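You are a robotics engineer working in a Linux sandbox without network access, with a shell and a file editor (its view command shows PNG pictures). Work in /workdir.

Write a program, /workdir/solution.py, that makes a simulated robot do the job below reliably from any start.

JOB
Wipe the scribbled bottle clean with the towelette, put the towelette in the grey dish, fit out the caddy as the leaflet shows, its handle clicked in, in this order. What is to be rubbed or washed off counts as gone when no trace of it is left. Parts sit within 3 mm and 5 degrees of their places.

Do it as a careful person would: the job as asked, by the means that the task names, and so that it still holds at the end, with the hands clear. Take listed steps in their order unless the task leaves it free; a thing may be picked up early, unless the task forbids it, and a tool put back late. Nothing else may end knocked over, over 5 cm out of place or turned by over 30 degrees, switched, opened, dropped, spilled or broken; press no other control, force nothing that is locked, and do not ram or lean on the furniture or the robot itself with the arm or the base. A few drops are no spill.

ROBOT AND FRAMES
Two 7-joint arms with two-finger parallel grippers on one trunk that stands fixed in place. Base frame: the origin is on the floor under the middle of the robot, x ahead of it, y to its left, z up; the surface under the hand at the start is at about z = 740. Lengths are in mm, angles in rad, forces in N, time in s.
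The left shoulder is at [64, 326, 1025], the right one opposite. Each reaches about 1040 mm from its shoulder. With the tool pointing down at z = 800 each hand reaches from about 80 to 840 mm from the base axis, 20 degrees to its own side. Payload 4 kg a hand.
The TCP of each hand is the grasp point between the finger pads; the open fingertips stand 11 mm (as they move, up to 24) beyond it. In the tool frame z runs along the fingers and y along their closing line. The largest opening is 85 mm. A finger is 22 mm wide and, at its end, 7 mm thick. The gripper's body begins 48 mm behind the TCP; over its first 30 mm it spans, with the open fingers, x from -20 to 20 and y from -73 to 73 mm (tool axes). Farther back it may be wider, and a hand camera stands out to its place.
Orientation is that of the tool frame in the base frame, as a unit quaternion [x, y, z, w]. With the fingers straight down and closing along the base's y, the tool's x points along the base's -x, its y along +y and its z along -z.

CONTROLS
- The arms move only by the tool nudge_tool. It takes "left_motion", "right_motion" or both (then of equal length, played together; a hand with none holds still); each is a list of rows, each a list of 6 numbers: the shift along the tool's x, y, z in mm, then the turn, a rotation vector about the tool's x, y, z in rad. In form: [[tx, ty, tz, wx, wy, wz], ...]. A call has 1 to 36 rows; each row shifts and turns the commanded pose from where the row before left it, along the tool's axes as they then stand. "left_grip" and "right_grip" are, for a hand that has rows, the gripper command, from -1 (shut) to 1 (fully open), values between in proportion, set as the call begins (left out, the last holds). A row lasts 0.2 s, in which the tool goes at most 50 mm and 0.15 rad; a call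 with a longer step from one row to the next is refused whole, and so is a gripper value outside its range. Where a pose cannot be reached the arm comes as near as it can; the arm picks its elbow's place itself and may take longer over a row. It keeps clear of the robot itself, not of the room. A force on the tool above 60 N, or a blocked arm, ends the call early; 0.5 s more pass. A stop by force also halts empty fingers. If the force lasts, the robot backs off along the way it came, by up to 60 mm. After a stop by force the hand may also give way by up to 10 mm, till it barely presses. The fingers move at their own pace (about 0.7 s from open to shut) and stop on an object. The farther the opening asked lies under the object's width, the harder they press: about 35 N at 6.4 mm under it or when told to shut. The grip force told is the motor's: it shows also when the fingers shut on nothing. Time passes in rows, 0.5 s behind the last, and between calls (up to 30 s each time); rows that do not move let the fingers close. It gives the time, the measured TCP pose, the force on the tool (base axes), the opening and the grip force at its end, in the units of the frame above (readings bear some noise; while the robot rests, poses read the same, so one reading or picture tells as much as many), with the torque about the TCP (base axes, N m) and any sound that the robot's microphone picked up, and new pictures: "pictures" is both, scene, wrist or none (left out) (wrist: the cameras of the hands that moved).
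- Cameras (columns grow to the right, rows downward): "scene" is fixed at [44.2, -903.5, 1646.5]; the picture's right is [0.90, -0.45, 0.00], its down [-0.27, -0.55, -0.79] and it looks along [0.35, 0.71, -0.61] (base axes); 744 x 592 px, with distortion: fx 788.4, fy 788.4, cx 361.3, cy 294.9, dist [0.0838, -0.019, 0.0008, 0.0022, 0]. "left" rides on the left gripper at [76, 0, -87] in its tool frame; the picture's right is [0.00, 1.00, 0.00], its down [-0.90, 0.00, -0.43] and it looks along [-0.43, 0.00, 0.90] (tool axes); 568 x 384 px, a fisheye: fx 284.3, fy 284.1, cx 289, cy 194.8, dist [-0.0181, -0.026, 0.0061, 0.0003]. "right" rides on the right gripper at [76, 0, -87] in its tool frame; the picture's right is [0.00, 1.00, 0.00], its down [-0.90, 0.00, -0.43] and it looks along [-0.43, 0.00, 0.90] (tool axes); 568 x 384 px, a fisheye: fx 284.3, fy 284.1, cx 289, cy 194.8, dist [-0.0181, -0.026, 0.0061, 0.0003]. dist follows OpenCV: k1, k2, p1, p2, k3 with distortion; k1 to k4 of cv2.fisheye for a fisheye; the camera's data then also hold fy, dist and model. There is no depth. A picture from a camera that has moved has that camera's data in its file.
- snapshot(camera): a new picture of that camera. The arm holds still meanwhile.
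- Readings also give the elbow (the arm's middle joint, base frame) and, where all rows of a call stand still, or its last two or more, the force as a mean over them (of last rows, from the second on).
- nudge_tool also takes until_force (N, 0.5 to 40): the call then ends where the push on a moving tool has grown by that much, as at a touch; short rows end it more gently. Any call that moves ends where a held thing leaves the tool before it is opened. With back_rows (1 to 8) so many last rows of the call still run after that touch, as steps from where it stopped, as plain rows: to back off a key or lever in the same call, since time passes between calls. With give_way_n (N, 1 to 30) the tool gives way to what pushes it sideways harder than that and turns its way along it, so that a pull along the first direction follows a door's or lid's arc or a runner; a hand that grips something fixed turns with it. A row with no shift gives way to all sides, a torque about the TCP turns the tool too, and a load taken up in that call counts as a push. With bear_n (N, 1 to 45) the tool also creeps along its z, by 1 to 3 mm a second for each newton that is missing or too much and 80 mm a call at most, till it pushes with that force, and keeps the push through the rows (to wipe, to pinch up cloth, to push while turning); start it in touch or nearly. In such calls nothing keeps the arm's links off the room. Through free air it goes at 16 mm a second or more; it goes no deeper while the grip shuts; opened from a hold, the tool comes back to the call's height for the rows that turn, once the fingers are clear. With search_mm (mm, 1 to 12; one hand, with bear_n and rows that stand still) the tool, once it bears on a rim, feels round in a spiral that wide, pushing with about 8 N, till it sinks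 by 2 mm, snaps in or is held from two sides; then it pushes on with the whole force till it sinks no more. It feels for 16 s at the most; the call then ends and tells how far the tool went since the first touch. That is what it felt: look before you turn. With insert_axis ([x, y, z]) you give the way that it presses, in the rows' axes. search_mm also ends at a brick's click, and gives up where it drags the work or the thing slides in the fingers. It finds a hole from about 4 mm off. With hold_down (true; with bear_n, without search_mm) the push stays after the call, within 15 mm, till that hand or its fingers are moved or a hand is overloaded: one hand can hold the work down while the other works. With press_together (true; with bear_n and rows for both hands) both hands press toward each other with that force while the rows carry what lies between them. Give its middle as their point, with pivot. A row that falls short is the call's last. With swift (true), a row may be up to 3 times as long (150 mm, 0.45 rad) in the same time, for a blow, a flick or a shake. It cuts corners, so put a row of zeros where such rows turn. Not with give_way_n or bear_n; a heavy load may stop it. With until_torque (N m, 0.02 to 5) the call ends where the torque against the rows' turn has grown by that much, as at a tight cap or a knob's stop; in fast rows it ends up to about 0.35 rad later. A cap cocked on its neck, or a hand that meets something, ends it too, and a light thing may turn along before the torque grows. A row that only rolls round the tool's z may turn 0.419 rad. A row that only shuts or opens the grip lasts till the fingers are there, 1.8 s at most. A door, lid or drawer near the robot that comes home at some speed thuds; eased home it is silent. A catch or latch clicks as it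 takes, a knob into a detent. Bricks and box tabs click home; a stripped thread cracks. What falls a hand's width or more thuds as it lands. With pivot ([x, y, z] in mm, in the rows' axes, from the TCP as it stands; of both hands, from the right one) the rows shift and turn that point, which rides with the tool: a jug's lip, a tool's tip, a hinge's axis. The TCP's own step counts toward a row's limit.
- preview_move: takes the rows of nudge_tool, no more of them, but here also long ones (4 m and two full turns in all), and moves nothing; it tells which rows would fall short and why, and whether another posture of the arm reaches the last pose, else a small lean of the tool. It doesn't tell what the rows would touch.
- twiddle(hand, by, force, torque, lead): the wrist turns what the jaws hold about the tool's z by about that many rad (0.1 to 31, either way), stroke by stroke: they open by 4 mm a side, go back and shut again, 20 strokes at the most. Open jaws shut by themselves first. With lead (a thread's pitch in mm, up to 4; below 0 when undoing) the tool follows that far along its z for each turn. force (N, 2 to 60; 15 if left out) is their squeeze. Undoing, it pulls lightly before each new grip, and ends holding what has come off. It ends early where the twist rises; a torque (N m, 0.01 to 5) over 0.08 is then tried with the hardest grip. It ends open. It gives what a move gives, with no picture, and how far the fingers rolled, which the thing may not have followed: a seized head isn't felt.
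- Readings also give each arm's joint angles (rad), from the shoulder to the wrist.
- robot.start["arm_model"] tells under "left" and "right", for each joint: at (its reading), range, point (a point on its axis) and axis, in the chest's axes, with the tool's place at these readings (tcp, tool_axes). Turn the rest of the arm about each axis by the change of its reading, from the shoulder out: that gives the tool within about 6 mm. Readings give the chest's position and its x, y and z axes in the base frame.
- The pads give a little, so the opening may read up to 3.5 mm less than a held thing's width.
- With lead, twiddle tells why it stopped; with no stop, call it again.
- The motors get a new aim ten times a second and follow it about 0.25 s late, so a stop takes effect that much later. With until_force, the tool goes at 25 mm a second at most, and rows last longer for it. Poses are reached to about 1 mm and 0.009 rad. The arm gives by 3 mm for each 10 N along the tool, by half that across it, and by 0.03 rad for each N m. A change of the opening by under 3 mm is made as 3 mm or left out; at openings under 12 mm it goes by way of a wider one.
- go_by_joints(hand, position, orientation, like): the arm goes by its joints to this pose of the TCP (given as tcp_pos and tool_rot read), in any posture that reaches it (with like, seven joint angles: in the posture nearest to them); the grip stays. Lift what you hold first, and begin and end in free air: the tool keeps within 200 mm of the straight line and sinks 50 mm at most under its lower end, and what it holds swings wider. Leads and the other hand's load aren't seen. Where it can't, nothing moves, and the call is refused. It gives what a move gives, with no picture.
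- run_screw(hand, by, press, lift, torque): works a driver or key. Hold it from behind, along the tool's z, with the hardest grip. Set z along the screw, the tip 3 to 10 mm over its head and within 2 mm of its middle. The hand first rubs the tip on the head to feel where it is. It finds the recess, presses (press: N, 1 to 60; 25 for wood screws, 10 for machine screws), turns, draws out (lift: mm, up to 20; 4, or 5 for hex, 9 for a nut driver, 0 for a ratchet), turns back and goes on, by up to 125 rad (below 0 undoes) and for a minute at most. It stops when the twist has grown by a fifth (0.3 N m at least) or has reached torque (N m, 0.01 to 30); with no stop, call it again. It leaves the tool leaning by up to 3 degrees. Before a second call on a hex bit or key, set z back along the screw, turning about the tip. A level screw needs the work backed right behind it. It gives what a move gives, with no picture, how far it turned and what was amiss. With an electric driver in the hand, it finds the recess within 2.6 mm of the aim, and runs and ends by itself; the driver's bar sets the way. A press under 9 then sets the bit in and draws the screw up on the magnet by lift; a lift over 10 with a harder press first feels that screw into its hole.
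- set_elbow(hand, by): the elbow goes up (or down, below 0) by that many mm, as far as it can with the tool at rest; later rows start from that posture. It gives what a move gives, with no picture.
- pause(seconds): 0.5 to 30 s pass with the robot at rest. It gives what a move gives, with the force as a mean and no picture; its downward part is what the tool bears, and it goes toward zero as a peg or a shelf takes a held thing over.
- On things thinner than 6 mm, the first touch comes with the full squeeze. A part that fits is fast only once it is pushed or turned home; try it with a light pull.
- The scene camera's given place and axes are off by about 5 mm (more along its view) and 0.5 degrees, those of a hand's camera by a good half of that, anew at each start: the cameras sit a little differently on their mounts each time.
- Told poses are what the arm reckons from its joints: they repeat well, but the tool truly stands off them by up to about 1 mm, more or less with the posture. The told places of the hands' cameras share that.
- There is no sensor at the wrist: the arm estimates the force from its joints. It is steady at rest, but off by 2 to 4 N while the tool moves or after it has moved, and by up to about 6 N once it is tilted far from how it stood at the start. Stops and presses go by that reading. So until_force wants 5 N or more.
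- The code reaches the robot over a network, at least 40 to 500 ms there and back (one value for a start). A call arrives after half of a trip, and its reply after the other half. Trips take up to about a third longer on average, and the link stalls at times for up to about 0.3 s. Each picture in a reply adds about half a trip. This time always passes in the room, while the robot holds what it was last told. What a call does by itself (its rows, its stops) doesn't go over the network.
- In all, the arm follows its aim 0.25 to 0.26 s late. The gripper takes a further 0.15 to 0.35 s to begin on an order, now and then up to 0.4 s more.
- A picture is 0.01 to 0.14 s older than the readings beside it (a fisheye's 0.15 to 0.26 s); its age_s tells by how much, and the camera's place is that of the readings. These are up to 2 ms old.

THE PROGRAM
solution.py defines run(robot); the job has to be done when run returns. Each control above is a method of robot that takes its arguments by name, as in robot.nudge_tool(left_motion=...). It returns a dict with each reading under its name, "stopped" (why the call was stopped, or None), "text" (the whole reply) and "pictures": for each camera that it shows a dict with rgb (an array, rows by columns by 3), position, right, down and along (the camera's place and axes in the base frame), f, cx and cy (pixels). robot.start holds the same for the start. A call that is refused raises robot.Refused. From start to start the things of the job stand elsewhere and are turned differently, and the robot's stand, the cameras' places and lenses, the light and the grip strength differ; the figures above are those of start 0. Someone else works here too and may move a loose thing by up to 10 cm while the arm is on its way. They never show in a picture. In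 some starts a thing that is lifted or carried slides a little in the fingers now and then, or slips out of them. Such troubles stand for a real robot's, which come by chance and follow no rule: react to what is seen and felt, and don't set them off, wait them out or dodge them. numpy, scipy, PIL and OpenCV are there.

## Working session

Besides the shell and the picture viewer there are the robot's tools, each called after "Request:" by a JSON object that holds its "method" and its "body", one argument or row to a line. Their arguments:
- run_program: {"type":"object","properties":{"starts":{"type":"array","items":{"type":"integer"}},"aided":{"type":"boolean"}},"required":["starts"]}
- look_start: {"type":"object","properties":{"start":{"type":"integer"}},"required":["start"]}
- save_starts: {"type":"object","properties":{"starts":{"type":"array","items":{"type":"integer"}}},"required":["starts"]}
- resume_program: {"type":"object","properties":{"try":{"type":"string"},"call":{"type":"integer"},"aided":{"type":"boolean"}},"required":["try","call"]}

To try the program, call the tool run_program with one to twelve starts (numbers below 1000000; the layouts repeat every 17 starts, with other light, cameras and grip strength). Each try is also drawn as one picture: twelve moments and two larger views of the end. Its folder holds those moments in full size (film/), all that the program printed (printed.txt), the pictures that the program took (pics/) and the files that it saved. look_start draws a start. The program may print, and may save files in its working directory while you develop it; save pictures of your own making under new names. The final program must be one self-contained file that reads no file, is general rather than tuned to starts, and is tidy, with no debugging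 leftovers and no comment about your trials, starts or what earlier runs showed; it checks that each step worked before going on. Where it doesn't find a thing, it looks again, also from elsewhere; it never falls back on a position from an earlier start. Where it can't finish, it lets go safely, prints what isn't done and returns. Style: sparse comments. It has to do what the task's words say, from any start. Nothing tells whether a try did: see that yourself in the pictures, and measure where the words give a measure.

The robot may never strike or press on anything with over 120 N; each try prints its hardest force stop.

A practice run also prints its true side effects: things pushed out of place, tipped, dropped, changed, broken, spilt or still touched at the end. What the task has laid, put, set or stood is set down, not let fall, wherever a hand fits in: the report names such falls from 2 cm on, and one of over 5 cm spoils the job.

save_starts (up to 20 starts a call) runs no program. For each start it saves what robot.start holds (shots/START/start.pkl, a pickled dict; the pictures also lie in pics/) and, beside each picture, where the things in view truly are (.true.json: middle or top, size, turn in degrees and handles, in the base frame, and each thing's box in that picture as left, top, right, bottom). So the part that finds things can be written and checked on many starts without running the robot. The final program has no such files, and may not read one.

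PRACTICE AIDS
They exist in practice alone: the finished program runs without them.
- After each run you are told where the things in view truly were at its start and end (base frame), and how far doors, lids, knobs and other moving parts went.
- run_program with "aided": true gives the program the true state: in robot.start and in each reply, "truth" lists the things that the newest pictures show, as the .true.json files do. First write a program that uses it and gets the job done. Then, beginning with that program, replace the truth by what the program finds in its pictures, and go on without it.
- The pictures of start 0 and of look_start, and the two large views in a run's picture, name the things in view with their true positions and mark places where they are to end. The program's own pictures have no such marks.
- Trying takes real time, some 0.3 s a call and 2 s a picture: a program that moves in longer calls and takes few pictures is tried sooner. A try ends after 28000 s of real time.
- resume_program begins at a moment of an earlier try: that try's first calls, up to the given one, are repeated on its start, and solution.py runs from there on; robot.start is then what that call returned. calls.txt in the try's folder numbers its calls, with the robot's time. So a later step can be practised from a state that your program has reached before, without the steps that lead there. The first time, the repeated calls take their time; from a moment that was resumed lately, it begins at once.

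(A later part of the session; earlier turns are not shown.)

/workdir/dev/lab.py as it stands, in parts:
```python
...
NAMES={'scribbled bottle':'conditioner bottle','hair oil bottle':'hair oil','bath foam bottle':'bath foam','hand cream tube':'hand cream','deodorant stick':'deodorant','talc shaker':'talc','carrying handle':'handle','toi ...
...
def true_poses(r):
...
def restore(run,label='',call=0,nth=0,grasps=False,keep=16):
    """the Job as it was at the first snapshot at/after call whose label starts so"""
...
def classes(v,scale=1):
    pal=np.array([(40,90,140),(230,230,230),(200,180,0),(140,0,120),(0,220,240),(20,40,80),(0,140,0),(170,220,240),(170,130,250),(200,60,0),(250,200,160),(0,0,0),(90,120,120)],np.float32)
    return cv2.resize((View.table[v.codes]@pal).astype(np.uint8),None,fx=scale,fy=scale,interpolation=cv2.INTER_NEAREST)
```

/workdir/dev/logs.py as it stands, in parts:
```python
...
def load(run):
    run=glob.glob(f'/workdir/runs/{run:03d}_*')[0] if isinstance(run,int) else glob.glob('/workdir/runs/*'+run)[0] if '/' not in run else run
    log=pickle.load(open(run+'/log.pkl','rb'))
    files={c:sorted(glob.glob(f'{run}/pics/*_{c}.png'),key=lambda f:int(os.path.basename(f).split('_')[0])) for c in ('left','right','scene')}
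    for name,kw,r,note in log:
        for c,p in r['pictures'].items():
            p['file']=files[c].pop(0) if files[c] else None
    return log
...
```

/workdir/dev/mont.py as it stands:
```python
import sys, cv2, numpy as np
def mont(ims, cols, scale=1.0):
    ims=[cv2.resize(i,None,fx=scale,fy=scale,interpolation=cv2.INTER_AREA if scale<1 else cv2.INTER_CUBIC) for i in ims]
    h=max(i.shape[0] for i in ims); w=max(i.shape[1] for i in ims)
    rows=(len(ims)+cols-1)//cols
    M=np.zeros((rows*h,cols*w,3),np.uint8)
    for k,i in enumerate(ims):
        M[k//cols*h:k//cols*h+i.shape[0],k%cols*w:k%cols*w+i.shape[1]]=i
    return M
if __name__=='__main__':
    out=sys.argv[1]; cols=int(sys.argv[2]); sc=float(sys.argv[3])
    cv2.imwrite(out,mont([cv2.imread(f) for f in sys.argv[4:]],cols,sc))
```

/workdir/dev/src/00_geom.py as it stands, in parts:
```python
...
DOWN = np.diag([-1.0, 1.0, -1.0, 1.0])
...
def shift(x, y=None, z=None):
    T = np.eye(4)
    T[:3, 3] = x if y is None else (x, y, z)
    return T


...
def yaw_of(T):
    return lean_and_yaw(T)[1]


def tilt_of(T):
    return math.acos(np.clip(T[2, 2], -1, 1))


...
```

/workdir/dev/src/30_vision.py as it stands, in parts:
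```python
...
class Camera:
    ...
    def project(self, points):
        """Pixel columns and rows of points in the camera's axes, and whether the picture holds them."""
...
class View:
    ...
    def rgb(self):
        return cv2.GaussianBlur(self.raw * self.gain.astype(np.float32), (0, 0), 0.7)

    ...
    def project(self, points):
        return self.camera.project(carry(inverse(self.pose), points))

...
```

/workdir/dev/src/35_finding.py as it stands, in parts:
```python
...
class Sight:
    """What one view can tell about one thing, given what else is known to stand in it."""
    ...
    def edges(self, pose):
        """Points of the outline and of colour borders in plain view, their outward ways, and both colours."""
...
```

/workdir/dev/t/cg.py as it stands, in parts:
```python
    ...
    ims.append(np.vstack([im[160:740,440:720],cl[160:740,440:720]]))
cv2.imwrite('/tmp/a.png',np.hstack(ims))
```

```bash
cd /workdir/dev; cat src/60_wiping.py; cat devlog.py lab.py rep.py
```

```text
# ---------------------------------------------------------------- wiping

SLOPE = math.radians(30)
LANES, STROKE = (-11.0, -4.0, 4.0, 11.0), (32.0, 88.0)
CLOTH_PINCH = 3.0


def wiper(bottle_pose, x, z, height, spin):
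    """The tool pose with the fingertips so high over a point of the bottle's front."""
    face = frame((x, -16 - height, z), (0, 0, -1), (0, 1, 0))
    return bottle_pose @ face @ turn(0, 0, spin) @ shift(0, 0, -tip_reach(CLOTH_PINCH))


class Wiper(Handler):
    """The right hand holds the bottle aslant on the table, and the left hand rubs it with the towelette."""

    def __init__(self, robot):
        super().__init__(robot)
        self.passes = 0
        self.spare_passes = 0

    def marked(self, view, pose):
        """The areas of scribble and of print on the front of the bottle, or None if the view does not show it."""
        response, clear = self.sights(self.scribbled, [view])[0].marks(pose)
        if clear[(FACE_Z > STROKE[0]) & (FACE_Z < STROKE[1])].mean() < 0.6:
            return None
        lines = ndimage.binary_opening(response > 0.12, np.ones((2, 2))) / 4
        return lines[FACE_Z > 24].sum(), lines[FACE_Z <= 24].sum()

    def find_scribble(self):
        """Turns the model of the bottle so that its front is the marked side."""
        thing, blank = self.scribbled, []
        for face in sorted((np.eye(4), FLIP), key=lambda face: -(thing.pose @ face)[0, 1]):
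            pose = thing.pose @ face
            points = carry(pose, [(x, -18, z) for x in (-12, 12) for z in (10, 45, 85)])
            view = self.peek(points, 200, (0.5, 0.75, 1.0), yaw_of(pose) - math.pi / 2)
            self.track(thing)
            for side in (np.eye(4), FLIP):
                areas = self.marked(view, thing.pose @ side)
                if areas and sum(areas) > 80:
                    thing.pose, thing.front_known = thing.pose @ side, True
                    return
                blank += [side] if areas else []
        if not blank:
            raise Trouble('the sides of the scribbled bottle cannot be seen')
        thing.pose, thing.front_known = thing.pose @ blank[0] @ FLIP, True

    def wiping_spin(self, pose):
        """How the left hand is best turned for a bottle in this pose, and what that costs."""
        best = np.inf, 0.0
        for spin in (0.0, 0.4, -0.4):
            poses = np.array([wiper(pose, 0, z, height, spin) for z, height in ((32, 0), (88, 0), (20, 90))])
            slack = self.left.slack(poses).min()
            if slack > 0.08:
                room = self.left.room(poses, CLOTH_PINCH, ignore=(self.scribbled, self.towelette), apart=None).min()
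                cost = 5 * max(0.25 - slack, 0) + abs(spin) + (max(30 - room, 0) / 15 if room > 12 else np.inf)
                best = min(best, (cost, spin))
        return best

    def stations(self):
        """Poses for wiping, each with a cost that leaves the holding to the right hand."""
        thing, found = self.scribbled, []
        grasps = np.array([grasp.pose for grasp in thing.grasps if grasp.role == WIPE])
        poses = np.array([upright(x, y, TABLE, yaw) @ turn(SLOPE - math.pi / 2, 0, 0) @ shift(0, -16, 0)
                          for x in range(330, 680, 25) for y in range(-300, 261, 25)
                          for yaw in np.arange(1.3, 4.6, 0.15)])
        slack = np.minimum(self.right.slack(poses @ grasps[0]), self.left.slack(poses @ wiper(np.eye(4), 0, 60, 0, 0)))
        keep = (self.inside_table(poses[:, :3, 3]) > 70) & (slack > 0.1)
        poses, slack = poses[keep], slack[keep]
        points = carry(poses, thing.balls[:, :3]).reshape(-1, 3)
        free = self.distance(points, np.tile(thing.balls[:, 3], len(poses)), (thing, self.towelette), 0.0)
        free = free.reshape(len(poses), -1).min(1)
        costs = np.maximum(70 - free, 0) / 25 + np.maximum(130 - self.inside_table(poses[:, :3, 3]), 0) / 80
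        for k in np.argsort(costs + 5 * np.maximum(0.25 - slack, 0) + 0.5 * self.random.random(len(costs))):
            if free[k] > 25 and len(found) < 120:
                cost = costs[k] + self.wiping_spin(poses[k])[0]
                found += [(poses[k], np.array([[np.inf], [cost / 2]]))] if np.isfinite(cost) else []
        if not found:
            raise NoWay('there is no room for wiping')
        return found

    def wipe(self):
        """One move toward a clean bottle; tells whether it is clean."""
        thing = self.scribbled
        if self.spare_passes:
            return True
        try:
            if not thing.front_known and (self.holder(thing) or tilt_of(thing.pose) > 0.1):
                self.stand_up(thing)
                return False
            if not thing.front_known:
                self.find_scribble()
            move = self.plan(thing, self.stations(), 20.0, WIPE)
        except NoWay:
            if self.left.load is self.bundle:
                self.lay_towelette_aside()
            raise
        if move[0] == 'goal' and self.left.load is None:
            self.take_towelette()
        elif self.advance(thing, move):
            self.prop(move[3])
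            self.rub()
        return False

    def prop(self, pose):
        """Rests the foot of the bottle on the table, to bear the rubbing."""
        self.hover(self.right, pose, 20.0)
        if self.lower(self.right, pose, 5) > 12:
            raise Trouble('something is in the way of the bottle')
        self.right.busy = True

    def scribble_left(self):
        self.right.insist()
        view = self.observe(self.right)
        self.check_grasp(self.right)
        areas = self.marked(view, self.scribbled.pose)
        if areas is None:
            raise Trouble('the front of the bottle is hidden')
        return areas[0]

    def rub(self):
        """Rubs the front lane by lane until no trace shows, and then once more."""
        hand, thing = self.left, self.scribbled
        left = self.scribble_left()
        if left < 20 and not self.passes:
            thing.front_known = False
            raise Trouble('the scribble is not on this side')
        cost, spin = self.wiping_spin(thing.pose)
        while not self.spare_passes:
            if self.passes == 9:
                raise GiveUp('the scribble does not come off')
            pose, lanes = thing.pose, np.array(LANES) + (0, 1.5, -1.5)[self.passes % 3]
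            away = wiper(pose, 0, 20, 90, spin)
            hand.travel(away)
            hand.insist()
            hand.move(wiper(pose, lanes[0], 50, 60, spin), wiper(pose, lanes[0], 50, 18, spin), speed=0.4)
            try:
                if not hand.line(wiper(pose, lanes[0], 50, -8, spin), until_force=5):
                    raise Trouble('the towelette does not meet the bottle')
                for k, x in enumerate(lanes):
                    height = -16 - carry(inverse(pose) @ hand.aim, (0, 0, tip_reach(CLOTH_PINCH)))[1]
                    ends = STROKE[::-1] if k % 2 else STROKE
                    keys = [wiper(pose, x, z, height, spin) for z in (*ends, *ends)]
                    hand.move(*keys, speed=0.3, bear_n=8)
                    self.right.insist()
            finally:
                hand.line(hand.aim @ shift(0, 0, -50), away, speed=0.5)
            hand.insist()
            self.passes += 1
            self.spare_passes += left < 3
            left = self.scribble_left()
            self.spare_passes *= left < 3
        self.right.busy = False

    def stand_up(self, thing):
        """One move toward a bottle that stands on the open table."""
        source = self.source(thing)
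        for rests in (thing.rests[:1], thing.rests[1:]):
            carried = self.aside(source, rests)
            if carried:
                _, i, j, berth = carried
                self.advance(thing, ('rest', self.hands[i], source.grasps[j], berth.pose, None))
                return
        raise NoWay(f'there is no way to stand the {thing.name} up')

    def cloth_pose(self, point, yaw, period, opening, height):
        """The left tool over a point, with the fingertips so high and turned by yaw, as far as that matters."""
        poses = np.array([hanging((*point[:2], TABLE + height + tip_reach(opening)), yaw + k * period, lean)
                          for lean in [(0, 0, 0)] + [s * np.cross(heading(self.left.bearing(point)), UP)
                                                     for s in (0.2, 0.4)]
                          for k in range(round(2 * math.pi / period))])
        slack = np.minimum(self.left.slack(poses), self.left.slack(raised(poses, 120)))
        room = self.left.room(raised(poses, 12), opening, ignore=(self.towelette,), apart=None)
        costs = 5 * np.maximum(0.3 - slack, 0) + np.maximum(12 - room, 0) / 5 + 20 * (1 + poses[:, 2, 2])
        costs[(slack < 0.02) | (room < 2)] = np.inf
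        return poses[costs.argmin()] if np.isfinite(costs.min()) else None

    def take_towelette(self):
        """Pinches a fold up in the middle of the towelette."""
        hand, cloth = self.left, self.towelette
        for looked in (False, True):
            tool = self.cloth_pose(cloth.centre, yaw_of(cloth.pose), math.pi / 2, 50, 7)
            if tool is None:
                tool = self.cloth_pose(cloth.centre, 0.0, math.pi / 8, 50, 7)
            if tool is None:
                raise NoWay('the towelette is out of reach')
            hand.travel(raised(tool, 130), 50.0)
            if not looked:
                middle = self.cloth_heap(cloth.pose, [self.observe(hand)])
                if middle is None:
                    self.doubt(cloth, self.count - 1)
                    raise Trouble('the towelette is not where it was')
                cloth.pose = upright(*middle[:2], TABLE, yaw_of(cloth.pose))
        hand.move(raised(tool, 20))
        hand.line(tool, speed=0.3, until_force=6)
        hand.send([hand.aim] * 5, bear_n=6)
        hand.send([hand.aim] * 7, 0.0, bear_n=6)
        hand.line(raised(hand.aim, 120), speed=0.6)
        if hand.opening < 0.7:
            self.doubt(cloth, self.count)
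            raise Trouble('the towelette was not caught')
        hand.load, hand.pinch, cloth.pose = self.bundle, min(hand.opening, 2.0), None
        hand.grasp = shift(0, 0, 52 + tip_reach(CLOTH_PINCH)) @ DOWN

    def drop_towelette(self, tool, floor):
        """Lowers the towelette to the tool pose, lets go and looks at it."""
        hand = self.left
        hand.move(raised(tool, 40), speed=0.5)
        hand.line(tool, speed=0.3, until_force=8)
        hand.insist()
        hand.load = None
        hand.grip(50.0)
        self.towelette.moved(upright(*tool[:2, 3], floor, yaw_of(tool @ DOWN)), self.count, STANDING)
        hand.move(raised(tool, 140), speed=0.5)

    def lay_towelette_aside(self):
        for spot, _ in self.free_spots(self.towelette):
            tool = self.cloth_pose(spot, 0.0, math.pi / 4, CLOTH_PINCH, 8)
            if tool is not None:
                self.left.travel(raised(tool, 100))
                self.drop_towelette(tool, TABLE)
                return

    def put_towelette_away(self):
        """One move toward the towelette in the dish; tells whether it lies there."""
        hand, dish = self.left, self.dish
        if hand.load is None:
            if self.towelette_in_dish():
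                return True
            self.take_towelette()
        for looked in (False, True):
            tool = self.cloth_pose(dish.centre, yaw_of(dish.pose), math.pi, CLOTH_PINCH, 11)
            if tool is None:
                tool = self.cloth_pose(dish.centre, yaw_of(dish.pose), math.pi / 4, CLOTH_PINCH, 11)
            if tool is None:
                raise NoWay('the dish is out of reach')
            hand.travel(raised(tool, 100 if looked else 170))
            hand.insist()
            if not looked:
                self.observe(hand)
                self.track(dish, 1)
        self.drop_towelette(tool, TABLE + 3)
        return False

    def towelette_in_dish(self):
        """Whether something bright covers the floor of the dish and nothing pale hangs over its rim."""
        dish, cloth = self.dish, self.towelette
        if np.linalg.norm(cloth.centre[:2] - dish.centre[:2]) > 70:
            return False
        view = self.peek(dish.centre, 270, (1.5, 1.3), ignore=(cloth, dish))
        dish.doubted = cloth.doubted = False
        self.track(dish, 1)
        x, y = np.meshgrid(np.arange(-124, 125, 2.0), np.arange(-102, 103, 2.0))
        points = np.dstack([x, y, np.full(x.shape, 22.0)])
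        outside = box_distance(points, column(94.4, 72.2, -50, 90, 14))
        sight = Sight(view, dish, [thing for thing in self.things if thing not in (dish, cloth)])
        rgb, shown = sight.skin(dish.pose, points, UP)
        u, v, _ = view.project(carry(dish.pose, points))
        pale = (View.match[view.code(u, v), PALE] > 0.5) & (coarse(sight.trust, u, v) > 0.5) & (shown > 0)
        spilling = ndimage.binary_opening(pale & (outside > 4) & (outside < 24), np.ones((3, 3))).sum() * 4
        levels = rgb[(outside < -14) & (shown > 0), 1]
        covered = len(levels) and (levels > 1.22 * np.percentile(levels, 20)).mean() > 0.12
        return bool(covered) and spilling < 120


# ---- development tracing (never in the final file)
_DEPTH = [0]
def _truth(job):
    out = getattr(job, '_truth', {}); job._truth = out; k = 0
    names = {'scribbled bottle':'conditioner bottle','hair oil bottle':'hair oil','bath foam bottle':'bath foam','hand cream tube':'hand cream','deodorant stick':'deodorant','talc shaker':'talc','carrying handle':'handle','toiletry caddy':'caddy','grey dish':'dish','divider stand':'stand'}
    seen = {}
    for t in job.reply.get('truth', []):
        if 'centre' in t: seen.setdefault(names.get(t['name'], t['name']), []).append(t)
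    return seen
def _err(job, thing):
    if thing.pose is None: return 'none'
    c = thing.centre; s = f'{c.round()} y{math.degrees(yaw_of(thing.pose)):.0f} t{math.degrees(tilt_of(thing.pose)):.0f}'
    ts = _truth(job).get('short divider' if 'short' in thing.name else thing.name)
    if ts:
        t = min(ts, key=lambda t: np.linalg.norm(c-t['centre']))
        s += f" ERR {(c-t['centre']).round(1)} {wrap(math.degrees(yaw_of(thing.pose))-t.get('yaw',0), 360 if 'oil' in thing.name else 180):.1f} t{t.get('tilt')}"
    return s
def _short(a):
    if isinstance(a, Thing): return a.name
    if isinstance(a, Hand): return a.side
    if isinstance(a, Grasp): return f'<{a.role} c{a.cost:.1f} w{a.width:.0f}>'
    if isinstance(a, np.ndarray): return f'{a[:3,3].round()}' if a.shape == (4, 4) else 'arr'
    if isinstance(a, (tuple, list)): return '(' + ' '.join(_short(x) for x in a[:5]) + ')' if len(a) < 6 else 'list'
    if isinstance(a, View): return f'view{a.number}'
    if isinstance(a, float): return f'{a:.2f}'
    return str(a)[:20]
def _p(*a): print(' '.join(' '.join(map(str, a)).split()).replace('[ ', '[').replace('. ', ' ').replace('.]', ']').join((' '*(len(a[0])-len(a[0].lstrip())), '')))
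def _trace(name, after=None, enter=True):
    f = getattr(Job, name); static = isinstance(next(c.__dict__[name] for c in Job.__mro__ if name in c.__dict__), staticmethod)
    def g(job, *a, **k):
        head = f"{' '*_DEPTH[0]}[{len(job.robot.log)}] {name} {' '.join(_short(x) for x in a if isinstance(x, (Thing, Hand, Grasp)))}"
        if enter: print(head)
        _snap(job, name+' '+' '.join(x.name for x in a if isinstance(x, Thing)))
        _DEPTH[0] += 1; note = job.robot.note; job.robot.note = name+' '+' '.join(x.name for x in a if isinstance(x, Thing))
        try:
            r = f(*a, **k) if static else f(job, *a, **k)
        except Exception as e:
            if not enter: print(head, 'RAISED', e)
            raise
        finally:
            _DEPTH[0] -= 1; job.robot.note = note
        if after or not enter: (print if name == 'survey' else _p)(head if not enter else '  '*_DEPTH[0]+'=', '->', after(job, r, *a) if after else _short(r))
        return r
    setattr(Job, name, g)
for _n in ('take', 'set_down', 'pass_on', 'seat', 'seat_handle', 'press_handle', 'recover', 'unload', 'take_towelette', 'drop_towelette', 'rub', 'let_go'): _trace(_n)
for _n in ('plan', 'lower', 'marked', 'towelette_in_dish', 'inspect', 'review'): _trace(_n, enter=False)
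_trace('survey', lambda j, r: '\n    '+'\n    '.join(t.name+' '+_err(j, t) for t in j.things))
_trace('track', lambda j, r, t, *a: _err(j, t)+(' misfit %.1f %.1f' % (j.misfit(t)[0], math.degrees(j.misfit(t)[1])) if t in j.places and j.over_caddy(t) else ''), False)
_trace('side_view'); _trace('check_grasp', lambda j, r, h, *a: _err(j, h.load)+f' slid {(inverse(h.grasp) @ h.hold.pose)[:3,3].round(1)} {np.degrees(rotvec(inverse(h.grasp) @ h.hold.pose)).round(1)}', False)
_trace('locate', lambda j, r, t: _err(j, t)+(' LOOSE' if t.play is LOOSE else ''))
_trace('hunt', lambda j, r, *a: f'{_short(r[0])} {r[2]}', False)
_trace('read_label', lambda j, r, t: _err(j, t))
_trace('find_scribble', lambda j, r: _err(j, j.scribbled))
_trace('doubt', lambda j, r, *a: '', False)
_trace('close_on', lambda j, r, h, g: f'{h.opening} {h.reading("finger_force")} {h.force}', False)
def _snap(job, label):
    name = lambda t: t and t.name
    plays = {id(v): k for k, v in globals().items() if k in ('STANDING', 'IN_SLOT', 'IN_CADDY', 'IN_HAND', 'LOOSE', 'IN_COMPARTMENT')}
    job.robot.snaps.append((len(job.robot.log), label, dict(
        things={t.name: (t.pose, t.since, plays.get(id(t.play)), t.doubted, t.front_known) for t in job.things},
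        hands={h.side: (h.aim, name(h.load), h.grasp, h.hold and dict(h.hold.__dict__), h.pinch, h.busy) for h in job.hands},
        cams={s: (c.correction, c.gain) for s, c in job.cameras.items()}, views=[v.number for v in job.views], count=job.count,
        waiting=[t.name for t in job.waiting], fitted=[t.name for t in job.fitted], walls=list(job.walls), table=job.table_sides,
        places={t.name: p for t, p in job.places.items()})))
_add_view = Job.add_view
def _av(job, camera, picture, tcp, balls):
    v = _add_view(job, camera, picture, tcp, balls)
    job.robot.shots[v.number] = (len(job.robot.log)-1, [s for s, c in job.cameras.items() if c is camera][0], tcp, balls, v.gain)
    _snap(job, f'view {v.number}'); return v
Job.add_view = _av
for _n in ('peek', 'tour'):
    def _w(f, n):
        def g(job, *a, **k):
            _snap(job, n); return f(job, *a, **k)
        return g
    setattr(Job, _n, _w(getattr(Job, _n), _n))
_travel = Hand.travel
def _tv(hand, goal, *a, **k):
    try:
        return _travel(hand, goal, *a, **k)
    except NoWay as e:
        _snap(hand.cell, 'noway'); hand.cell.robot.snaps[-1][2]['goal'] = (hand.side, goal); print('   NOWAY', len(hand.cell.robot.log), e, hand.at[:3, 3].round(), goal[:3, 3].round()); raise
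Hand.travel = _tv
"""offline helpers: from lab import *"""
import sys, os, glob, pickle, time, types, math
sys.path.insert(0,'/workdir/dev')
import numpy as np, cv2
from logs import load, rgb
from mont import mont
np.set_printoptions(suppress=True, precision=2, linewidth=200)
for _f in sorted(glob.glob('/workdir/dev/src/*.py')):
    exec(compile(open(_f).read(), _f, 'exec'), globals())
NAMES={'scribbled bottle':'conditioner bottle','hair oil bottle':'hair oil','bath foam bottle':'bath foam','hand cream tube':'hand cream','deodorant stick':'deodorant','talc shaker':'talc','carrying handle':'handle','toiletry caddy':'caddy','grey dish':'dish','divider stand':'stand'}
SURVEYS=sorted(os.path.basename(p) for p in glob.glob('/workdir/runs/011_*'))+['006_start6','007_start5','007_start7']
def true_poses(r):
    out={}; k=0
    for t in r.get('truth',[]):
        if 'centre' not in t: continue
        n=NAMES.get(t['name'],t['name'])
        if n=='short divider': n=('second','first')[k]+' '+n; k+=1
        if n=='towelette': out[n]=shift(*t['centre']); continue
        if 'foot_top_z' not in t or t.get('tilt',0)>3 and n!='leaflet': continue
        out[n]=upright(*t['centre'][:2],t['foot_top_z'][0],math.radians(t['yaw']))
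    return out
class Stub:
    def __init__(s,log):
        s.robot=types.SimpleNamespace(start=log[0][2]); s.reply=dict(log[0][2]); s.left,s.right=Hand(s,'left'),Hand(s,'right')
def views_of(run,pick=lambda note:note=='survey'):
    log=load(run); c=Stub(log); cams={}; out=[]; truth={}
    for i,(n,kw,r,note) in enumerate(log):
        c.reply.update(r); truth.update(true_poses(r))
        if not pick(note): continue
        for side,p in r['pictures'].items():
            if side=='scene': continue
            rgb(p); cams.setdefault(side,Camera(p))
            b=[h.balls() for h in (c.left,c.right)]
            v=View(cams[side],p,r[side+'_tcp_pos'],(np.vstack([b[0][0],b[1][0]]),np.r_[b[0][1],b[1][1]]),len(out))
            v.truth=dict(truth); v.side=side; v.note=note; v.call=i; out.append(v)
    return out
def draw(v,things,scale=2,col=(0,255,255),im=None):
    if im is None: im=cv2.resize(np.clip(v.rgb()*1.2,0,255).astype(np.uint8)[...,::-1],None,fx=scale,fy=scale,interpolation=cv2.INTER_CUBIC)
    for t in things:
        if t.pose is None or not t.parts: continue
        P=Sight(v,t,[o for o in things if o is not t]).edges(t.pose)[0]; u,w,ok=v.project(P)
        for a,b in zip(u[ok],w[ok]): cv2.circle(im,(int(((a+.5)*scale-.5)*8),int(((b+.5)*scale-.5)*8)),6,col,-1,cv2.LINE_AA,3)
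    return im
def err(t,T,pose=None):
    D=inverse(T)@(t.pose if pose is None else pose)
    return np.r_[(t.pose if pose is None else pose)[:2,3]-T[:2,3],math.degrees(wrap(yaw_of(D),2*math.pi if t.name in('hair oil','stand','leaflet') else math.pi))*(t.name not in('talc','towelette'))]
_G={}; _RUNS={}
def snaps(run):
    if run not in _RUNS: _RUNS[run]=(load(run),*pickle.load(open(glob.glob('/workdir/runs/*'+run)[0]+'/snaps.pkl','rb')))
    return _RUNS[run]
def restore(run,label='',call=0,nth=0,grasps=False,keep=16):
    """the Job as it was at the first snapshot at/after call whose label starts so"""
    log,sn,shots=snaps(run); n,lab,S=[s for s in sn if s[0]>=call and s[1].startswith(label)][nth]
    for p in log[0][2]['pictures'].values():
        if p['file']: rgb(p)
    J=Job(types.SimpleNamespace(start=log[0][2])); by={t.name:t for t in (*J.things,J.bundle)}; by[None]=None
    for e in log[:n]: J.reply.update(e[2])
    for t in J.things:
        t.pose,t.since,pl,t.doubted,t.front_known=S['things'][t.name]; t.play=globals()[pl]
    for t in J.order:
        if grasps and t.name not in _G: _G[t.name]=grasps_of(t)
        t.grasps=_G[t.name] if grasps else [1]
    for h in J.hands:
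        h.aim,l,h.grasp,hold,h.pinch,h.busy=S['hands'][h.side]; h.load=by[l]
        if hold: h.hold=Grasp.__new__(Grasp); h.hold.__dict__.update(hold)
    J.waiting=[by[k] for k in S['waiting']]; J.fitted=[by[k] for k in S['fitted']]; J.walls=S['walls']; J.table_sides=S['table']; J.places={by[k]:p for k,p in S['places'].items()}
    for k in S['views'][-keep:]:
        i,side,tcp,balls,gain=shots[k]; p=log[i][2]['pictures'][side]; rgb(p); J.count=k; J.cameras[side].gain=gain
        v=J.add_view(J.cameras[side],p,tcp,balls); v.call=i; v.side=side; v.truth=log[i][2].get('truth'); p.pop('rgb')
    for s,(c,g) in S['cams'].items(): J.cameras[s].correction=c
    for v in J.views:
        if J.table_sides is not None: v.over_table=J.inside_table(v.ground())>6
    J.count=S['count']; J.snap=S; J.n=n; return J
def classes(v,scale=1):
    pal=np.array([(40,90,140),(230,230,230),(200,180,0),(140,0,120),(0,220,240),(20,40,80),(0,140,0),(170,220,240),(170,130,250),(200,60,0),(250,200,160),(0,0,0),(90,120,120)],np.float32)
    return cv2.resize((View.table[v.codes]@pal).astype(np.uint8),None,fx=scale,fy=scale,interpolation=cv2.INTER_NEAREST)
"""rep.py RUNPREFIX : compact report"""
import sys,glob,re,pickle,math,numpy as np
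from collections import Counter
SH={'scribbled bottle':'co','hair oil bottle':'oi','bath foam bottle':'fo','hand cream tube':'tu','deodorant stick':'de','talc shaker':'ta'}
for d in sorted(glob.glob(f'/workdir/runs/{sys.argv[1]}*'),key=lambda d:int(d.split('start')[-1])):
    L=open(d+'/out.txt').read().splitlines(); log=pickle.load(open(d+'/log.pkl','rb'))
    takes=Counter(re.search(r'take \w+ (.*) <',l)[1].split()[-1 if 'divider' not in l else 0][:4] for l in L if re.match(r' *\[\d+\] take (left|right)',l))
    print('==',d.split('/')[-1],'calls',len(log),'takes',' '.join(f'{k}{v}' for k,v in takes.items()),'side',sum('side_view' in l for l in L),'rest',sum('set_down' in l for l in L),'pass',sum('pass_on' in l for l in L))
    n=0; ev=[]
    for l in L:
        m=re.match(r' *\[(\d+)\]',l); n=m[1] if m else n
        if re.match(r'Trying|Not done|The job|The hands|\w*Error',l):
            t=re.sub(r'Trying again: (the )?| in row.*hand\)|; the commanded.*','',l)[:100]
            if ev and ev[-1][1]==t: ev[-1][2]+=1
            else: ev.append([n,t,1])
    for n,t,k in ev: print('  ',n,t,f'x{k}' if k>1 else '')
    T={}
    for e in log:
        for t in e[2].get('truth',[]):
            if 'centre' in t: T[t['name']]=t
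    if 'toiletry caddy' in T:
        c=T['toiletry caddy']; a=math.radians(c['yaw']); R=np.array([[math.cos(a),math.sin(a)],[-math.sin(a),math.cos(a)]]); s=''
        for k,v in SH.items():
            p=R@(np.array(T[k]['centre'][:2])-c['centre'][:2]); q=np.array([round(p[0]/76.3)*76.3,math.copysign(35.2,p[1])])
            s+=f" {v} {np.linalg.norm(p-q):.1f}/{(T[k]['yaw']-c['yaw']+90)%180-90:.0f}"
        print('   true misfit',s)
```

```bash
cd /workdir; grep -n "deodorant" runs/014_start5/out.txt | head -120
```

```text
16:    deodorant [ 418. -181.  796.] y41 t0 ERR [-0.6  0.9 -0.1] -2.0 t0
124:[195] plan deodorant -> (goal left <seat c0.0 w30> [517 111 744] None)
125:[195] take left deodorant <seat c0.0 w30>
126: [197] track deodorant -> [420 -180 796] y41 t0 ERR [0.6 1.9 -0.1] -2.3 t0
133: [211] track deodorant -> [520 110 800] y-88 t0 ERR [1.5 -0.3 -0.3] -1.7 t0 misfit 3.1 0.9
135: [215] track deodorant -> [520 111 800] y-82 t0 ERR [0.7 1 -0 ] 4.3 t0 misfit 2.6 6.4
136:[211] inspect deodorant -> False
137:[215] plan deodorant -> (goal left <seat c0.0 w30> [517 111 744] None)
138:[215] take left deodorant <seat c0.0 w30>
139: [217] track deodorant -> [521 110 800] y-86 t2 ERR [2.4 0.5 0.1] -0.2 t0 misfit 4.2 2.8
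144: [230] track deodorant -> [514 110 800] y-90 t0 ERR [0.4 0.1 -0.4] -1.6 t0 misfit 3.0 1.5
146: [234] track deodorant -> [515 111 800] y-85 t1 ERR [1 1.4 -0.1] 2.6 t0 misfit 2.5 3.0
147:[230] inspect deodorant -> False
148:[234] plan deodorant -> (goal left <seat c0.0 w30> [517 111 744] None)
149:[234] take left deodorant <seat c0.0 w30>
150: [236] track deodorant -> [514 110 800] y-88 t0 ERR [0.2 0.5 0.3] 0.1 t0 misfit 3.0 1.0
155: [247] track deodorant -> [517 112 800] y-84 t1 ERR [0 1.7 0.2] 3.7 t0 misfit 0.7 3.8
157: [251] track deodorant -> [517 112 800] y-88 t1 ERR [-0.1 1.7 0.5] 0.3 t0 misfit 1.8 0.9
158:[247] inspect deodorant -> True
177: [280] track deodorant -> [517 112 800] y-84 t0 ERR [0.2 1.5 0.5] 4.4 t0 misfit 1.3 4.7
181: [284] track deodorant -> [517 112 800] y-84 t0 ERR [-0 1.5 0.5] 3.9 t0 misfit 1.2 4.2
182:[280] inspect deodorant -> False
183:[284] plan deodorant -> (goal left <seat c0.0 w30> [517 111 744] None)
184:[284] take left deodorant <seat c0.0 w30>
185: [286] track deodorant -> [517 111 800] y-86 t1 ERR [0 1 0.3] 2.3 t0 misfit 0.8 2.7
190: [298] track deodorant -> [516 113 800] y-87 t0 ERR [-0.8 1.5 -0.2] 3.0 t0 misfit 1.8 1.3
192: [302] track deodorant -> [517 113 800] y-89 t0 ERR [0 1.8 -0.1] 0.8 t0 misfit 2.7 1.0
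193:[298] inspect deodorant -> False
194:[302] plan deodorant -> (goal left <seat c0.0 w30> [517 110 744] None)
195:[302] take left deodorant <seat c0.0 w30>
196: [304] track deodorant -> [517 113 800] y-91 t0 ERR [-0 1.7 -0 ] -1.4 t0 misfit 2.6 3.2
201: [316] track deodorant -> [517 110 800] y-84 t0 ERR [-0.6 1.6 -0.2] 2.8 t0 misfit 1.8 3.9
203: [320] track deodorant -> [518 109 800] y-86 t0 ERR [-0.4 1.3 -0.1] 0.7 t0 misfit 1.0 1.9
204:[316] inspect deodorant -> True
213: [328] track deodorant -> [517 109 800] y-83 t0 ERR [-0.7 1.4 -0 ] 4.4 t0 misfit 1.3 5.7
217: [332] track deodorant -> [517 109 800] y-81 t0 ERR [-0.6 1.3 0.4] 5.6 t0 misfit 1.6 6.9
218:[328] inspect deodorant -> False
219:[332] plan deodorant -> (goal left <seat c0.0 w30> [517 111 744] None)
220:[332] take left deodorant <seat c0.0 w30>
221: [334] track deodorant -> [519 110 800] y-86 t2 ERR [1.3 1.7 0.5] 1.0 t0 misfit 2.7 2.8
226: [343] track deodorant -> [514 109 799] y-90 t0 ERR [0.2 -0.2 -0.5] -0.7 t0 misfit 3.4 1.4
228: [347] track deodorant -> [514 110 800] y-84 t0 ERR [-0.1 1.3 -0.3] 4.9 t0 misfit 3.0 4.2
229:[343] inspect deodorant -> False
230:[347] plan deodorant -> (goal left <seat c0.0 w30> [517 111 744] None)
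231:[347] take left deodorant <seat c0.0 w30>
232: [349] track deodorant -> [515 110 800] y-89 t2 ERR [1.2 0.7 -0.1] -0.3 t0 misfit 1.8 1.8
237: [360] track deodorant -> [515 109 800] y-89 t0 ERR [0.5 0.4 -0 ] -0.9 t0 misfit 2.2 0.7
239: [364] track deodorant -> [515 111 800] y-82 t1 ERR [0.3 1.9 -0.2] 5.8 t0 misfit 1.8 6.1
240:[360] inspect deodorant -> False
241:[364] plan deodorant -> (goal left <seat c0.0 w30> [517 111 744] None)
242:[364] take left deodorant <seat c0.0 w30>
243: [366] track deodorant -> [517 110 800] y-87 t2 ERR [1.6 1.2 -0 ] 0.7 t0 misfit 0.5 2.0
248: [375] track deodorant -> [515 110 800] y-91 t0 ERR [0.1 0.9 0 ] -1.6 t0 misfit 2.2 2.3
250: [379] track deodorant -> [515 111 800] y-84 t0 ERR [0 1.7 -0.1] 5.3 t0 misfit 1.9 4.5
251:[375] inspect deodorant -> True
282: [424] track deodorant -> [514 111 800] y-87 t1 ERR [-0.6 1.7 0.3] 2.4 t0 misfit 3.1 1.7
```

```bash
cd /workdir/dev; cat > t/incaddy.py <<'E'
from lab import *
run=sys.argv[1]; name=sys.argv[2]; calls=[int(a) for a in sys.argv[3:]]
ims=[]
for c in calls:
    J=restore(run,'track '+name,c,keep=4); t=[x for x in J.things if x.name==name][0]
    for v in J.views[-2:]:
        tp=true_poses({'truth':v.truth})
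        if name not in tp: continue
        t.pose=tp[name]
        u,w,_=v.project(t.centre); s=3
        raw=cv2.resize(np.clip(v.rgb()*1.3,0,255).astype(np.uint8)[...,::-1],None,fx=s,fy=s,interpolation=cv2.INTER_CUBIC)
        im=raw.copy()
        P=Sight(v,t,[o for o in J.things if o is not t]).edges(t.pose)[0]; uu,ww,ok=v.project(P)
        for a,b in zip(uu[ok],ww[ok]): cv2.circle(im,(int(((a+.5)*s-.5)*8),int(((b+.5)*s-.5)*8)),8,(0,255,255),-1,cv2.LINE_AA,3)
        cl=classes(v,s)
        crop=lambda I: cv2.getRectSubPix(I,(390,390),(float(u*s),float(w*s)))
        ims.append(np.vstack([crop(im),crop(cl)]))
cv2.imwrite('/tmp/a.png',np.hstack(ims))
E
python3 t/incaddy.py 014_start5 deodorant 215 332
```

```text
Traceback (most recent call last):
  File "/workdir/dev/t/incaddy.py", line 1, in <module>
    from lab import *
ModuleNotFoundError: No module named 'lab'
```

View /tmp/a.png

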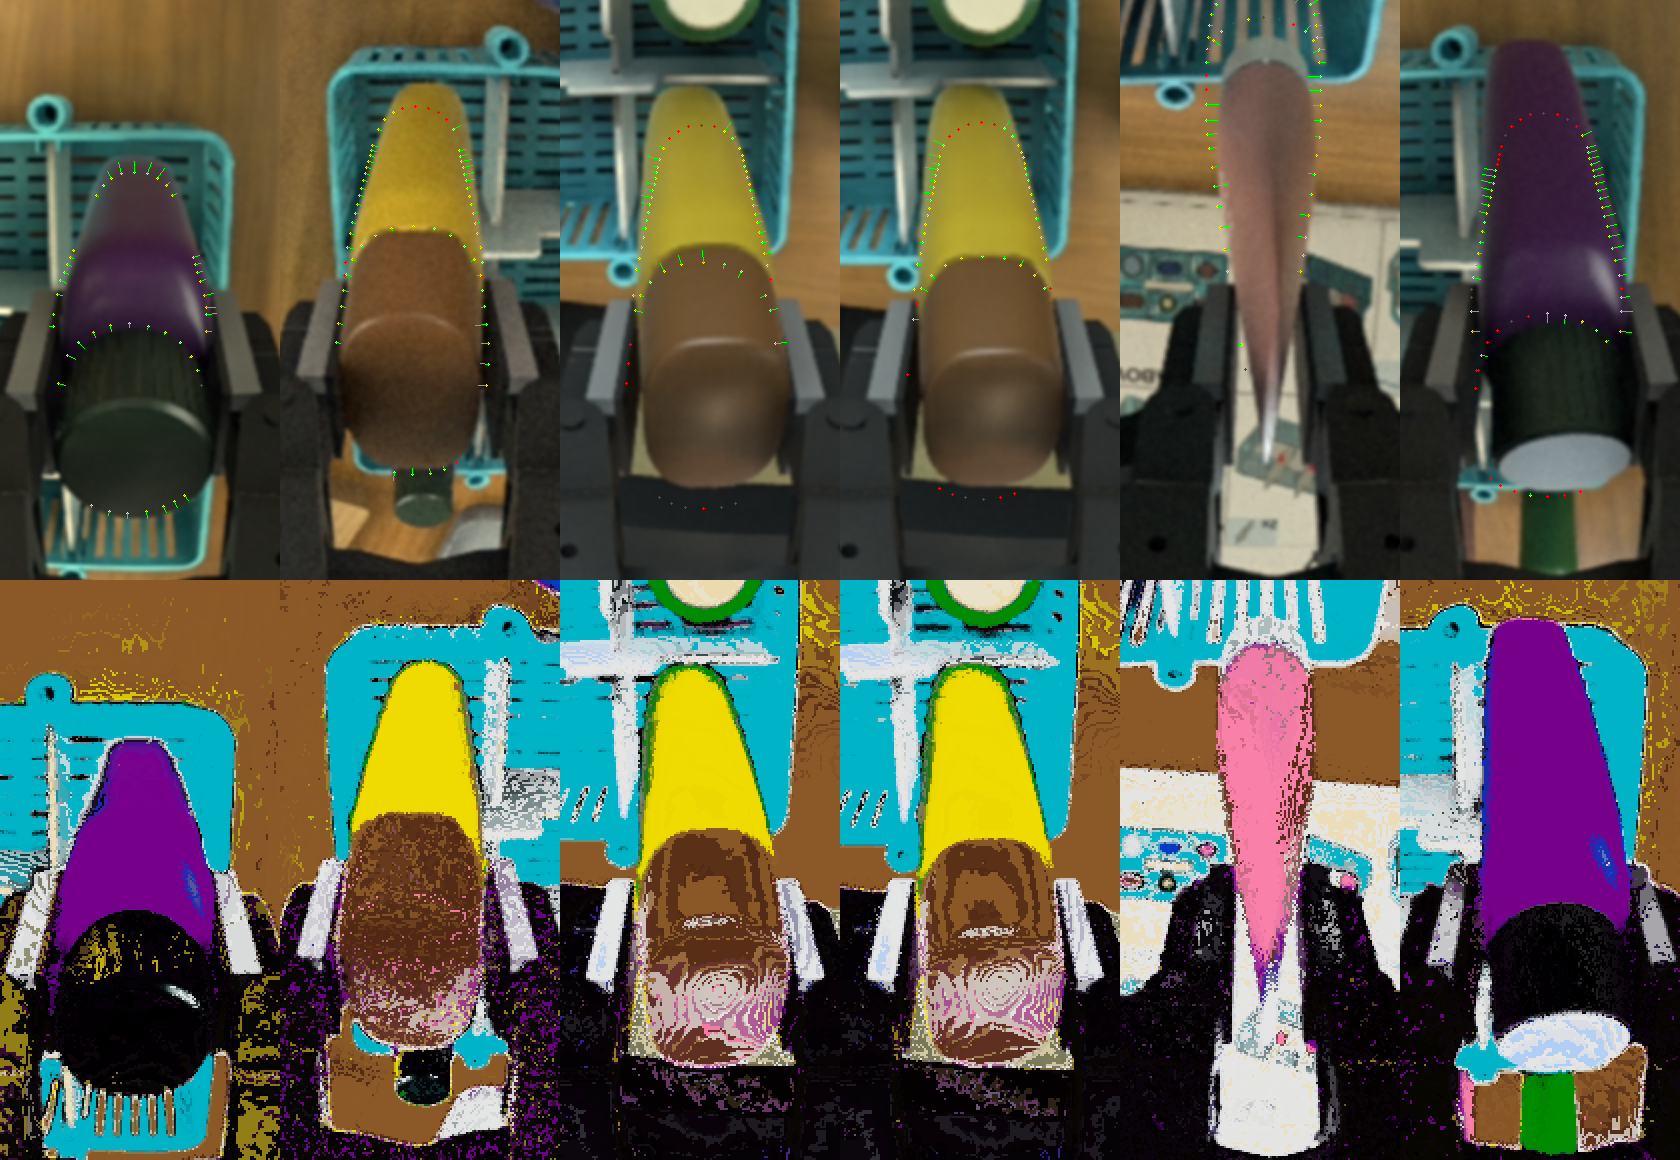

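```bash
cd /workdir/dev; head -3 t/cg.py; sed -i '1i import sys; sys.path.insert(0,"/workdir/dev")' t/incaddy.py; python3 t/incaddy.py 014_start5 deodorant 215 332
```

```text
import sys; sys.path.insert(0,'/workdir/dev')
from lab import *
View.table=colour_table(); View.match=View.table@likeness().T; View.rim=View.table@likeness(0.66).T
```

View /tmp/a.png

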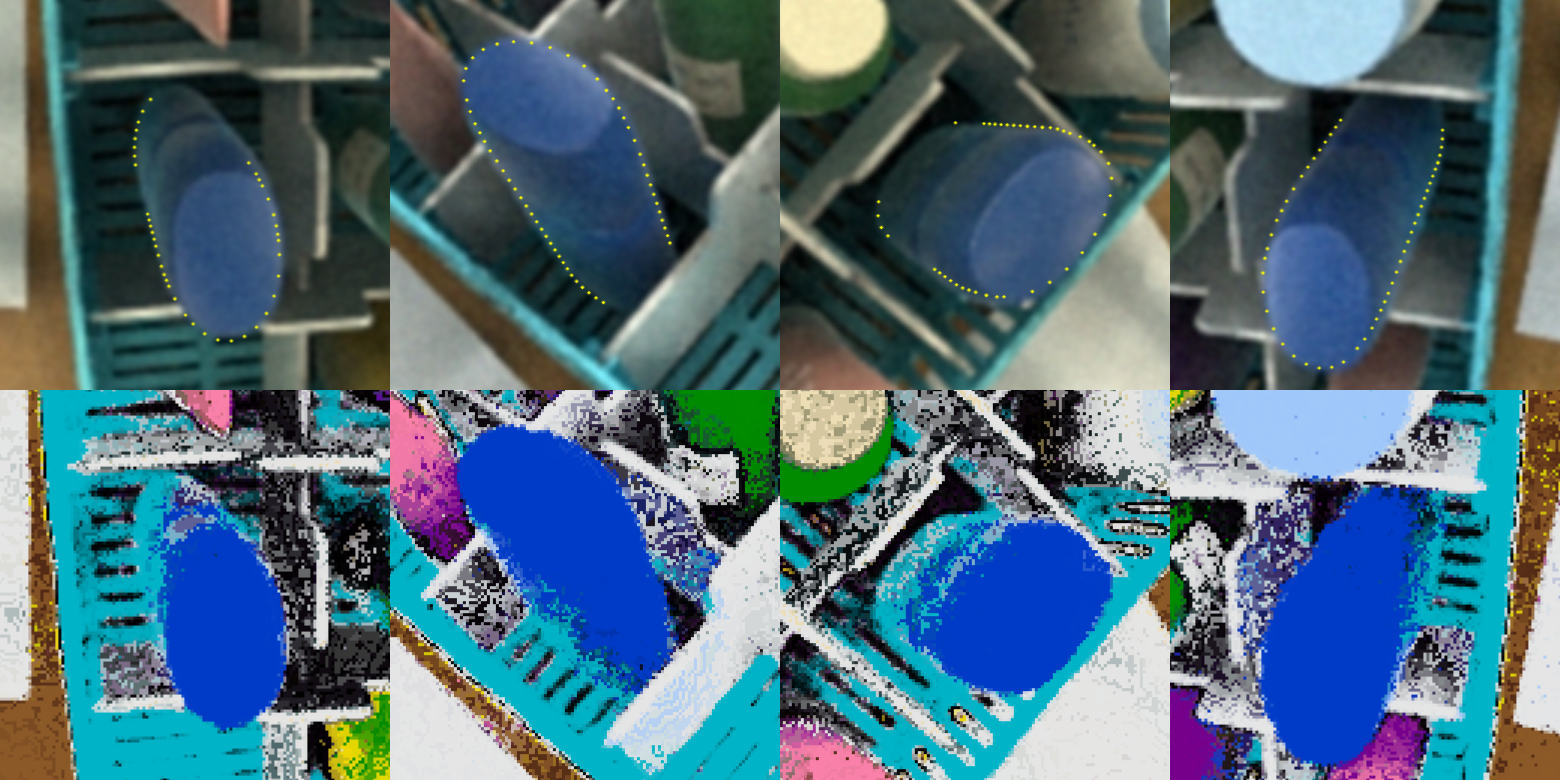

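```bash
cd /workdir/dev; cat > t/nudge.py <<'E'
import sys; sys.path.insert(0,"/workdir/dev")
from lab import *
run,name,a,b=sys.argv[1],sys.argv[2],int(sys.argv[3]),int(sys.argv[4])
log=load(run)
for i in range(a,b):
    n,kw,r,note=log[i]
    t=[t for t in r.get('truth',[]) if NAMES.get(t['name'],t['name'])==name]
    c=[t for t in r.get('truth',[]) if NAMES.get(t['name'],t['name'])=='caddy']
    side='left' if 'left_motion' in kw else 'right'
    T=shift(r[side+'_tcp_pos']); T[:3,:3]=Rotation.from_quat(r[side+'_tool_rot']).as_matrix()
    print(i,note[:14],side[0],len(kw.get(side+'_motion',[])),T[:3,3].round(1),'y%.1f t%.1f'%(math.degrees(yaw_of(T@DOWN)),math.degrees(tilt_of(T@DOWN))),'op',r[side+'_opening'],'F',r[side+'_wrist_force'],t and (t[0]['centre'],t[0]['yaw'],t[0].get('tilt')),c and (c[0]['centre'][:2],c[0]['yaw']),(r['stopped'] or '')[:20])
E
python3 t/nudge.py 014_start5 deodorant 215 248
```

```text
215 take deodorant l 12 [519.2 111.7 913.9] y-81.4 t0.2 op 44.0 F [1.0, -0.3, -2.1] ([519.0, 110.0, 800.0], 94.0, 0) ([552.0, 111.0], -88.0) 
216 take deodorant l 1 [519.2 111.4 913.8] y-81.5 t0.3 op 44.0 F [1.2, -0.5, -2.2] ([519.0, 110.0, 800.0], 94.0, 0) ([552.0, 111.0], -88.0) 
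217 take deodorant l 3 [516.8 111.3 913.2] y-85.8 t1.5 op 44.0 F [3.0, -1.3, -0.1] ([519.0, 110.0, 800.0], 94.0, 0) ([552.0, 111.0], -88.0) 
218 take deodorant l 1 [516.6 111.1 914.2] y-86.2 t1.9 op 44.0 F [-0.4, -1.4, -1.0] ([519.0, 110.0, 800.0], 94.0, 0) ([552.0, 111.0], -88.0) 
219 take deodorant l 4 [519.1 110.9 848.8] y-86.2 t1.9 op 44.0 F [0.3, -0.8, -1.7] ([519.0, 110.0, 800.0], 94.0, 0) ([552.0, 111.0], -88.0) 
220 close_on  l 1 [519.1 110.9 848.8] y-86.2 t1.9 op 30.4 F [0.4, -0.8, -1.7] ([520.0, 110.0, 800.0], 94.0, 0) ([552.0, 111.0], -88.0) 
221 take deodorant l 1 [519.3 111.  851.6] y-86.2 t1.9 op 30.4 F [1.0, -1.3, -1.7] ([520.0, 110.0, 803.0], 94.0, 0) ([552.0, 111.0], -88.0) 
222 seat  l 2 [516.2 110.6 851.8] y-88.1 t0.4 op 30.4 F [1.5, -1.8, -1.0] ([515.0, 110.0, 803.0], 92.0, 2) ([552.0, 111.0], -88.0) 
223 seat  l 1 [516.3 110.5 851.9] y-88.1 t0.4 op 30.4 F [1.6, -1.8, -1.0] ([515.0, 110.0, 803.0], 92.0, 2) ([552.0, 111.0], -88.0) 
224 seat  l 1 [516.3 110.5 851.8] y-88.1 t0.4 op 30.4 F [1.6, -1.8, -1.0] ([515.0, 110.0, 803.0], 92.0, 2) ([552.0, 111.0], -88.0) 
225 seat  l 1 [516.3 110.5 851.8] y-88.1 t0.4 op 30.4 F [1.6, -1.8, -1.0] ([515.0, 110.0, 803.0], 92.0, 2) ([552.0, 111.0], -88.0) 
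226 lower  l 2 [516.4 110.3 849.1] y-88.1 t0.4 op 30.4 F [1.6, -0.8, -0.8] ([515.0, 110.0, 800.0], 92.0, 2) ([552.0, 111.0], -88.0) stopped in row 2 (le
227 seat  l 1 [516.5 110.3 849.1] y-88.1 t0.4 op 44.0 F [1.6, -0.9, -0.7] ([514.0, 110.0, 800.0], 92.0, 0) ([552.0, 111.0], -88.0) 
228 seat  l 4 [516.5 109.2 914.5] y-88.1 t0.4 op 44.0 F [1.1, -1.6, 2.9] ([514.0, 110.0, 800.0], 92.0, 0) ([552.0, 111.0], -88.0) 
229 seat  l 1 [516.6 109.5 914.1] y-88.1 t0.4 op 44.0 F [1.1, -1.6, 2.8] ([514.0, 110.0, 800.0], 92.0, 0) ([552.0, 111.0], -88.0) 
230 inspect deodor l 3 [497.7  97.2 960. ] y-90.3 t9.2 op 85.2 F [-0.3, 0.2, -1.2] ([514.0, 110.0, 800.0], 92.0, 0) ([552.0, 111.0], -88.0) 
231 inspect deodor l 1 [497.7  97.2 959.8] y-90.3 t9.1 op 85.2 F [-0.3, 0.2, -1.3] ([514.0, 110.0, 800.0], 92.0, 0) ([552.0, 111.0], -88.0) 
232 inspect deodor l 12 [455.4  27.6 904.7] y-142.1 t49.3 op 85.2 F [0.1, -1.4, 1.2] ([514.0, 110.0, 800.0], 92.0, 0) ([552.0, 111.0], -88.0) 
233 inspect deodor l 1 [455.3  27.6 904.8] y-142.1 t49.2 op 85.2 F [0.2, -1.4, 1.1] ([514.0, 110.0, 800.0], 92.0, 0) ([552.0, 111.0], -88.0) 
234 take deodorant l 19 [514.  109.4 913.9] y94.5 t1.0 op 44.0 F [0.2, -3.1, -3.3] ([514.0, 110.0, 800.0], 92.0, 0) ([552.0, 111.0], -88.0) 
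235 take deodorant l 1 [513.9 109.6 913.8] y94.6 t1.0 op 44.0 F [0.2, -3.0, -3.3] ([514.0, 110.0, 800.0], 92.0, 0) ([552.0, 111.0], -88.0) 
236 take deodorant l 2 [514.7 110.6 914.5] y92.3 t0.4 op 44.0 F [-0.7, -1.1, -0.9] ([514.0, 110.0, 800.0], 92.0, 0) ([552.0, 111.0], -88.0) 
237 take deodorant l 1 [513.8 111.1 914.4] y92.3 t0.4 op 44.0 F [0.7, -0.2, -0.6] ([514.0, 110.0, 800.0], 92.0, 0) ([552.0, 111.0], -88.0) 
238 take deodorant l 4 [513.4 110.4 849. ] y91.8 t0.1 op 44.0 F [1.1, -1.6, 0.4] ([514.0, 110.0, 800.0], 92.0, 0) ([552.0, 111.0], -88.0) 
239 close_on  l 1 [513.3 110.6 849.5] y91.8 t0.1 op 30.0 F [0.4, -1.7, -0.7] ([514.0, 110.0, 800.0], 92.0, 0) ([552.0, 111.0], -88.0) 
240 take deodorant l 1 [513.  110.9 852.2] y91.8 t0.3 op 30.0 F [-0.1, -1.5, -1.0] ([513.0, 110.0, 803.0], 92.0, 0) ([552.0, 111.0], -88.0) 
241 seat  l 1 [516.8 109.5 851.7] y91.8 t0.6 op 30.0 F [1.8, -0.3, -0.6] ([517.0, 109.0, 802.0], 92.0, 1) ([552.0, 111.0], -88.0) 
242 seat  l 1 [516.9 109.8 852. ] y91.8 t0.6 op 30.0 F [1.8, -0.3, -0.5] ([517.0, 110.0, 803.0], 92.0, 1) ([552.0, 111.0], -88.0) 
243 lower  l 2 [517.3 109.6 849.3] y91.8 t0.6 op 30.0 F [0.8, -1.4, -1.7] ([517.0, 110.0, 800.0], 92.0, 1) ([552.0, 111.0], -88.0) stopped in row 2 (le
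244 seat  l 1 [517.4 109.6 849.3] y91.8 t0.6 op 44.0 F [1.0, -1.6, -1.9] ([517.0, 110.0, 800.0], 92.0, 0) ([552.0, 111.0], -88.0) 
245 seat  l 4 [517.3 109.3 914.3] y91.8 t0.5 op 44.0 F [0.3, 0.5, -0.6] ([517.0, 110.0, 800.0], 92.0, 0) ([552.0, 111.0], -88.0) 
246 seat  l 1 [517.3 109.2 914.2] y91.8 t0.6 op 44.0 F [0.3, 0.5, -0.7] ([517.0, 110.0, 800.0], 92.0, 0) ([552.0, 111.0], -88.0) 
247 inspect deodor l 3 [517.5 120.3 962.9] y89.9 t6.1 op 85.2 F [1.8, -2.8, 0.3] ([517.0, 110.0, 800.0], 92.0, 0) ([552.0, 111.0], -88.0) 
```

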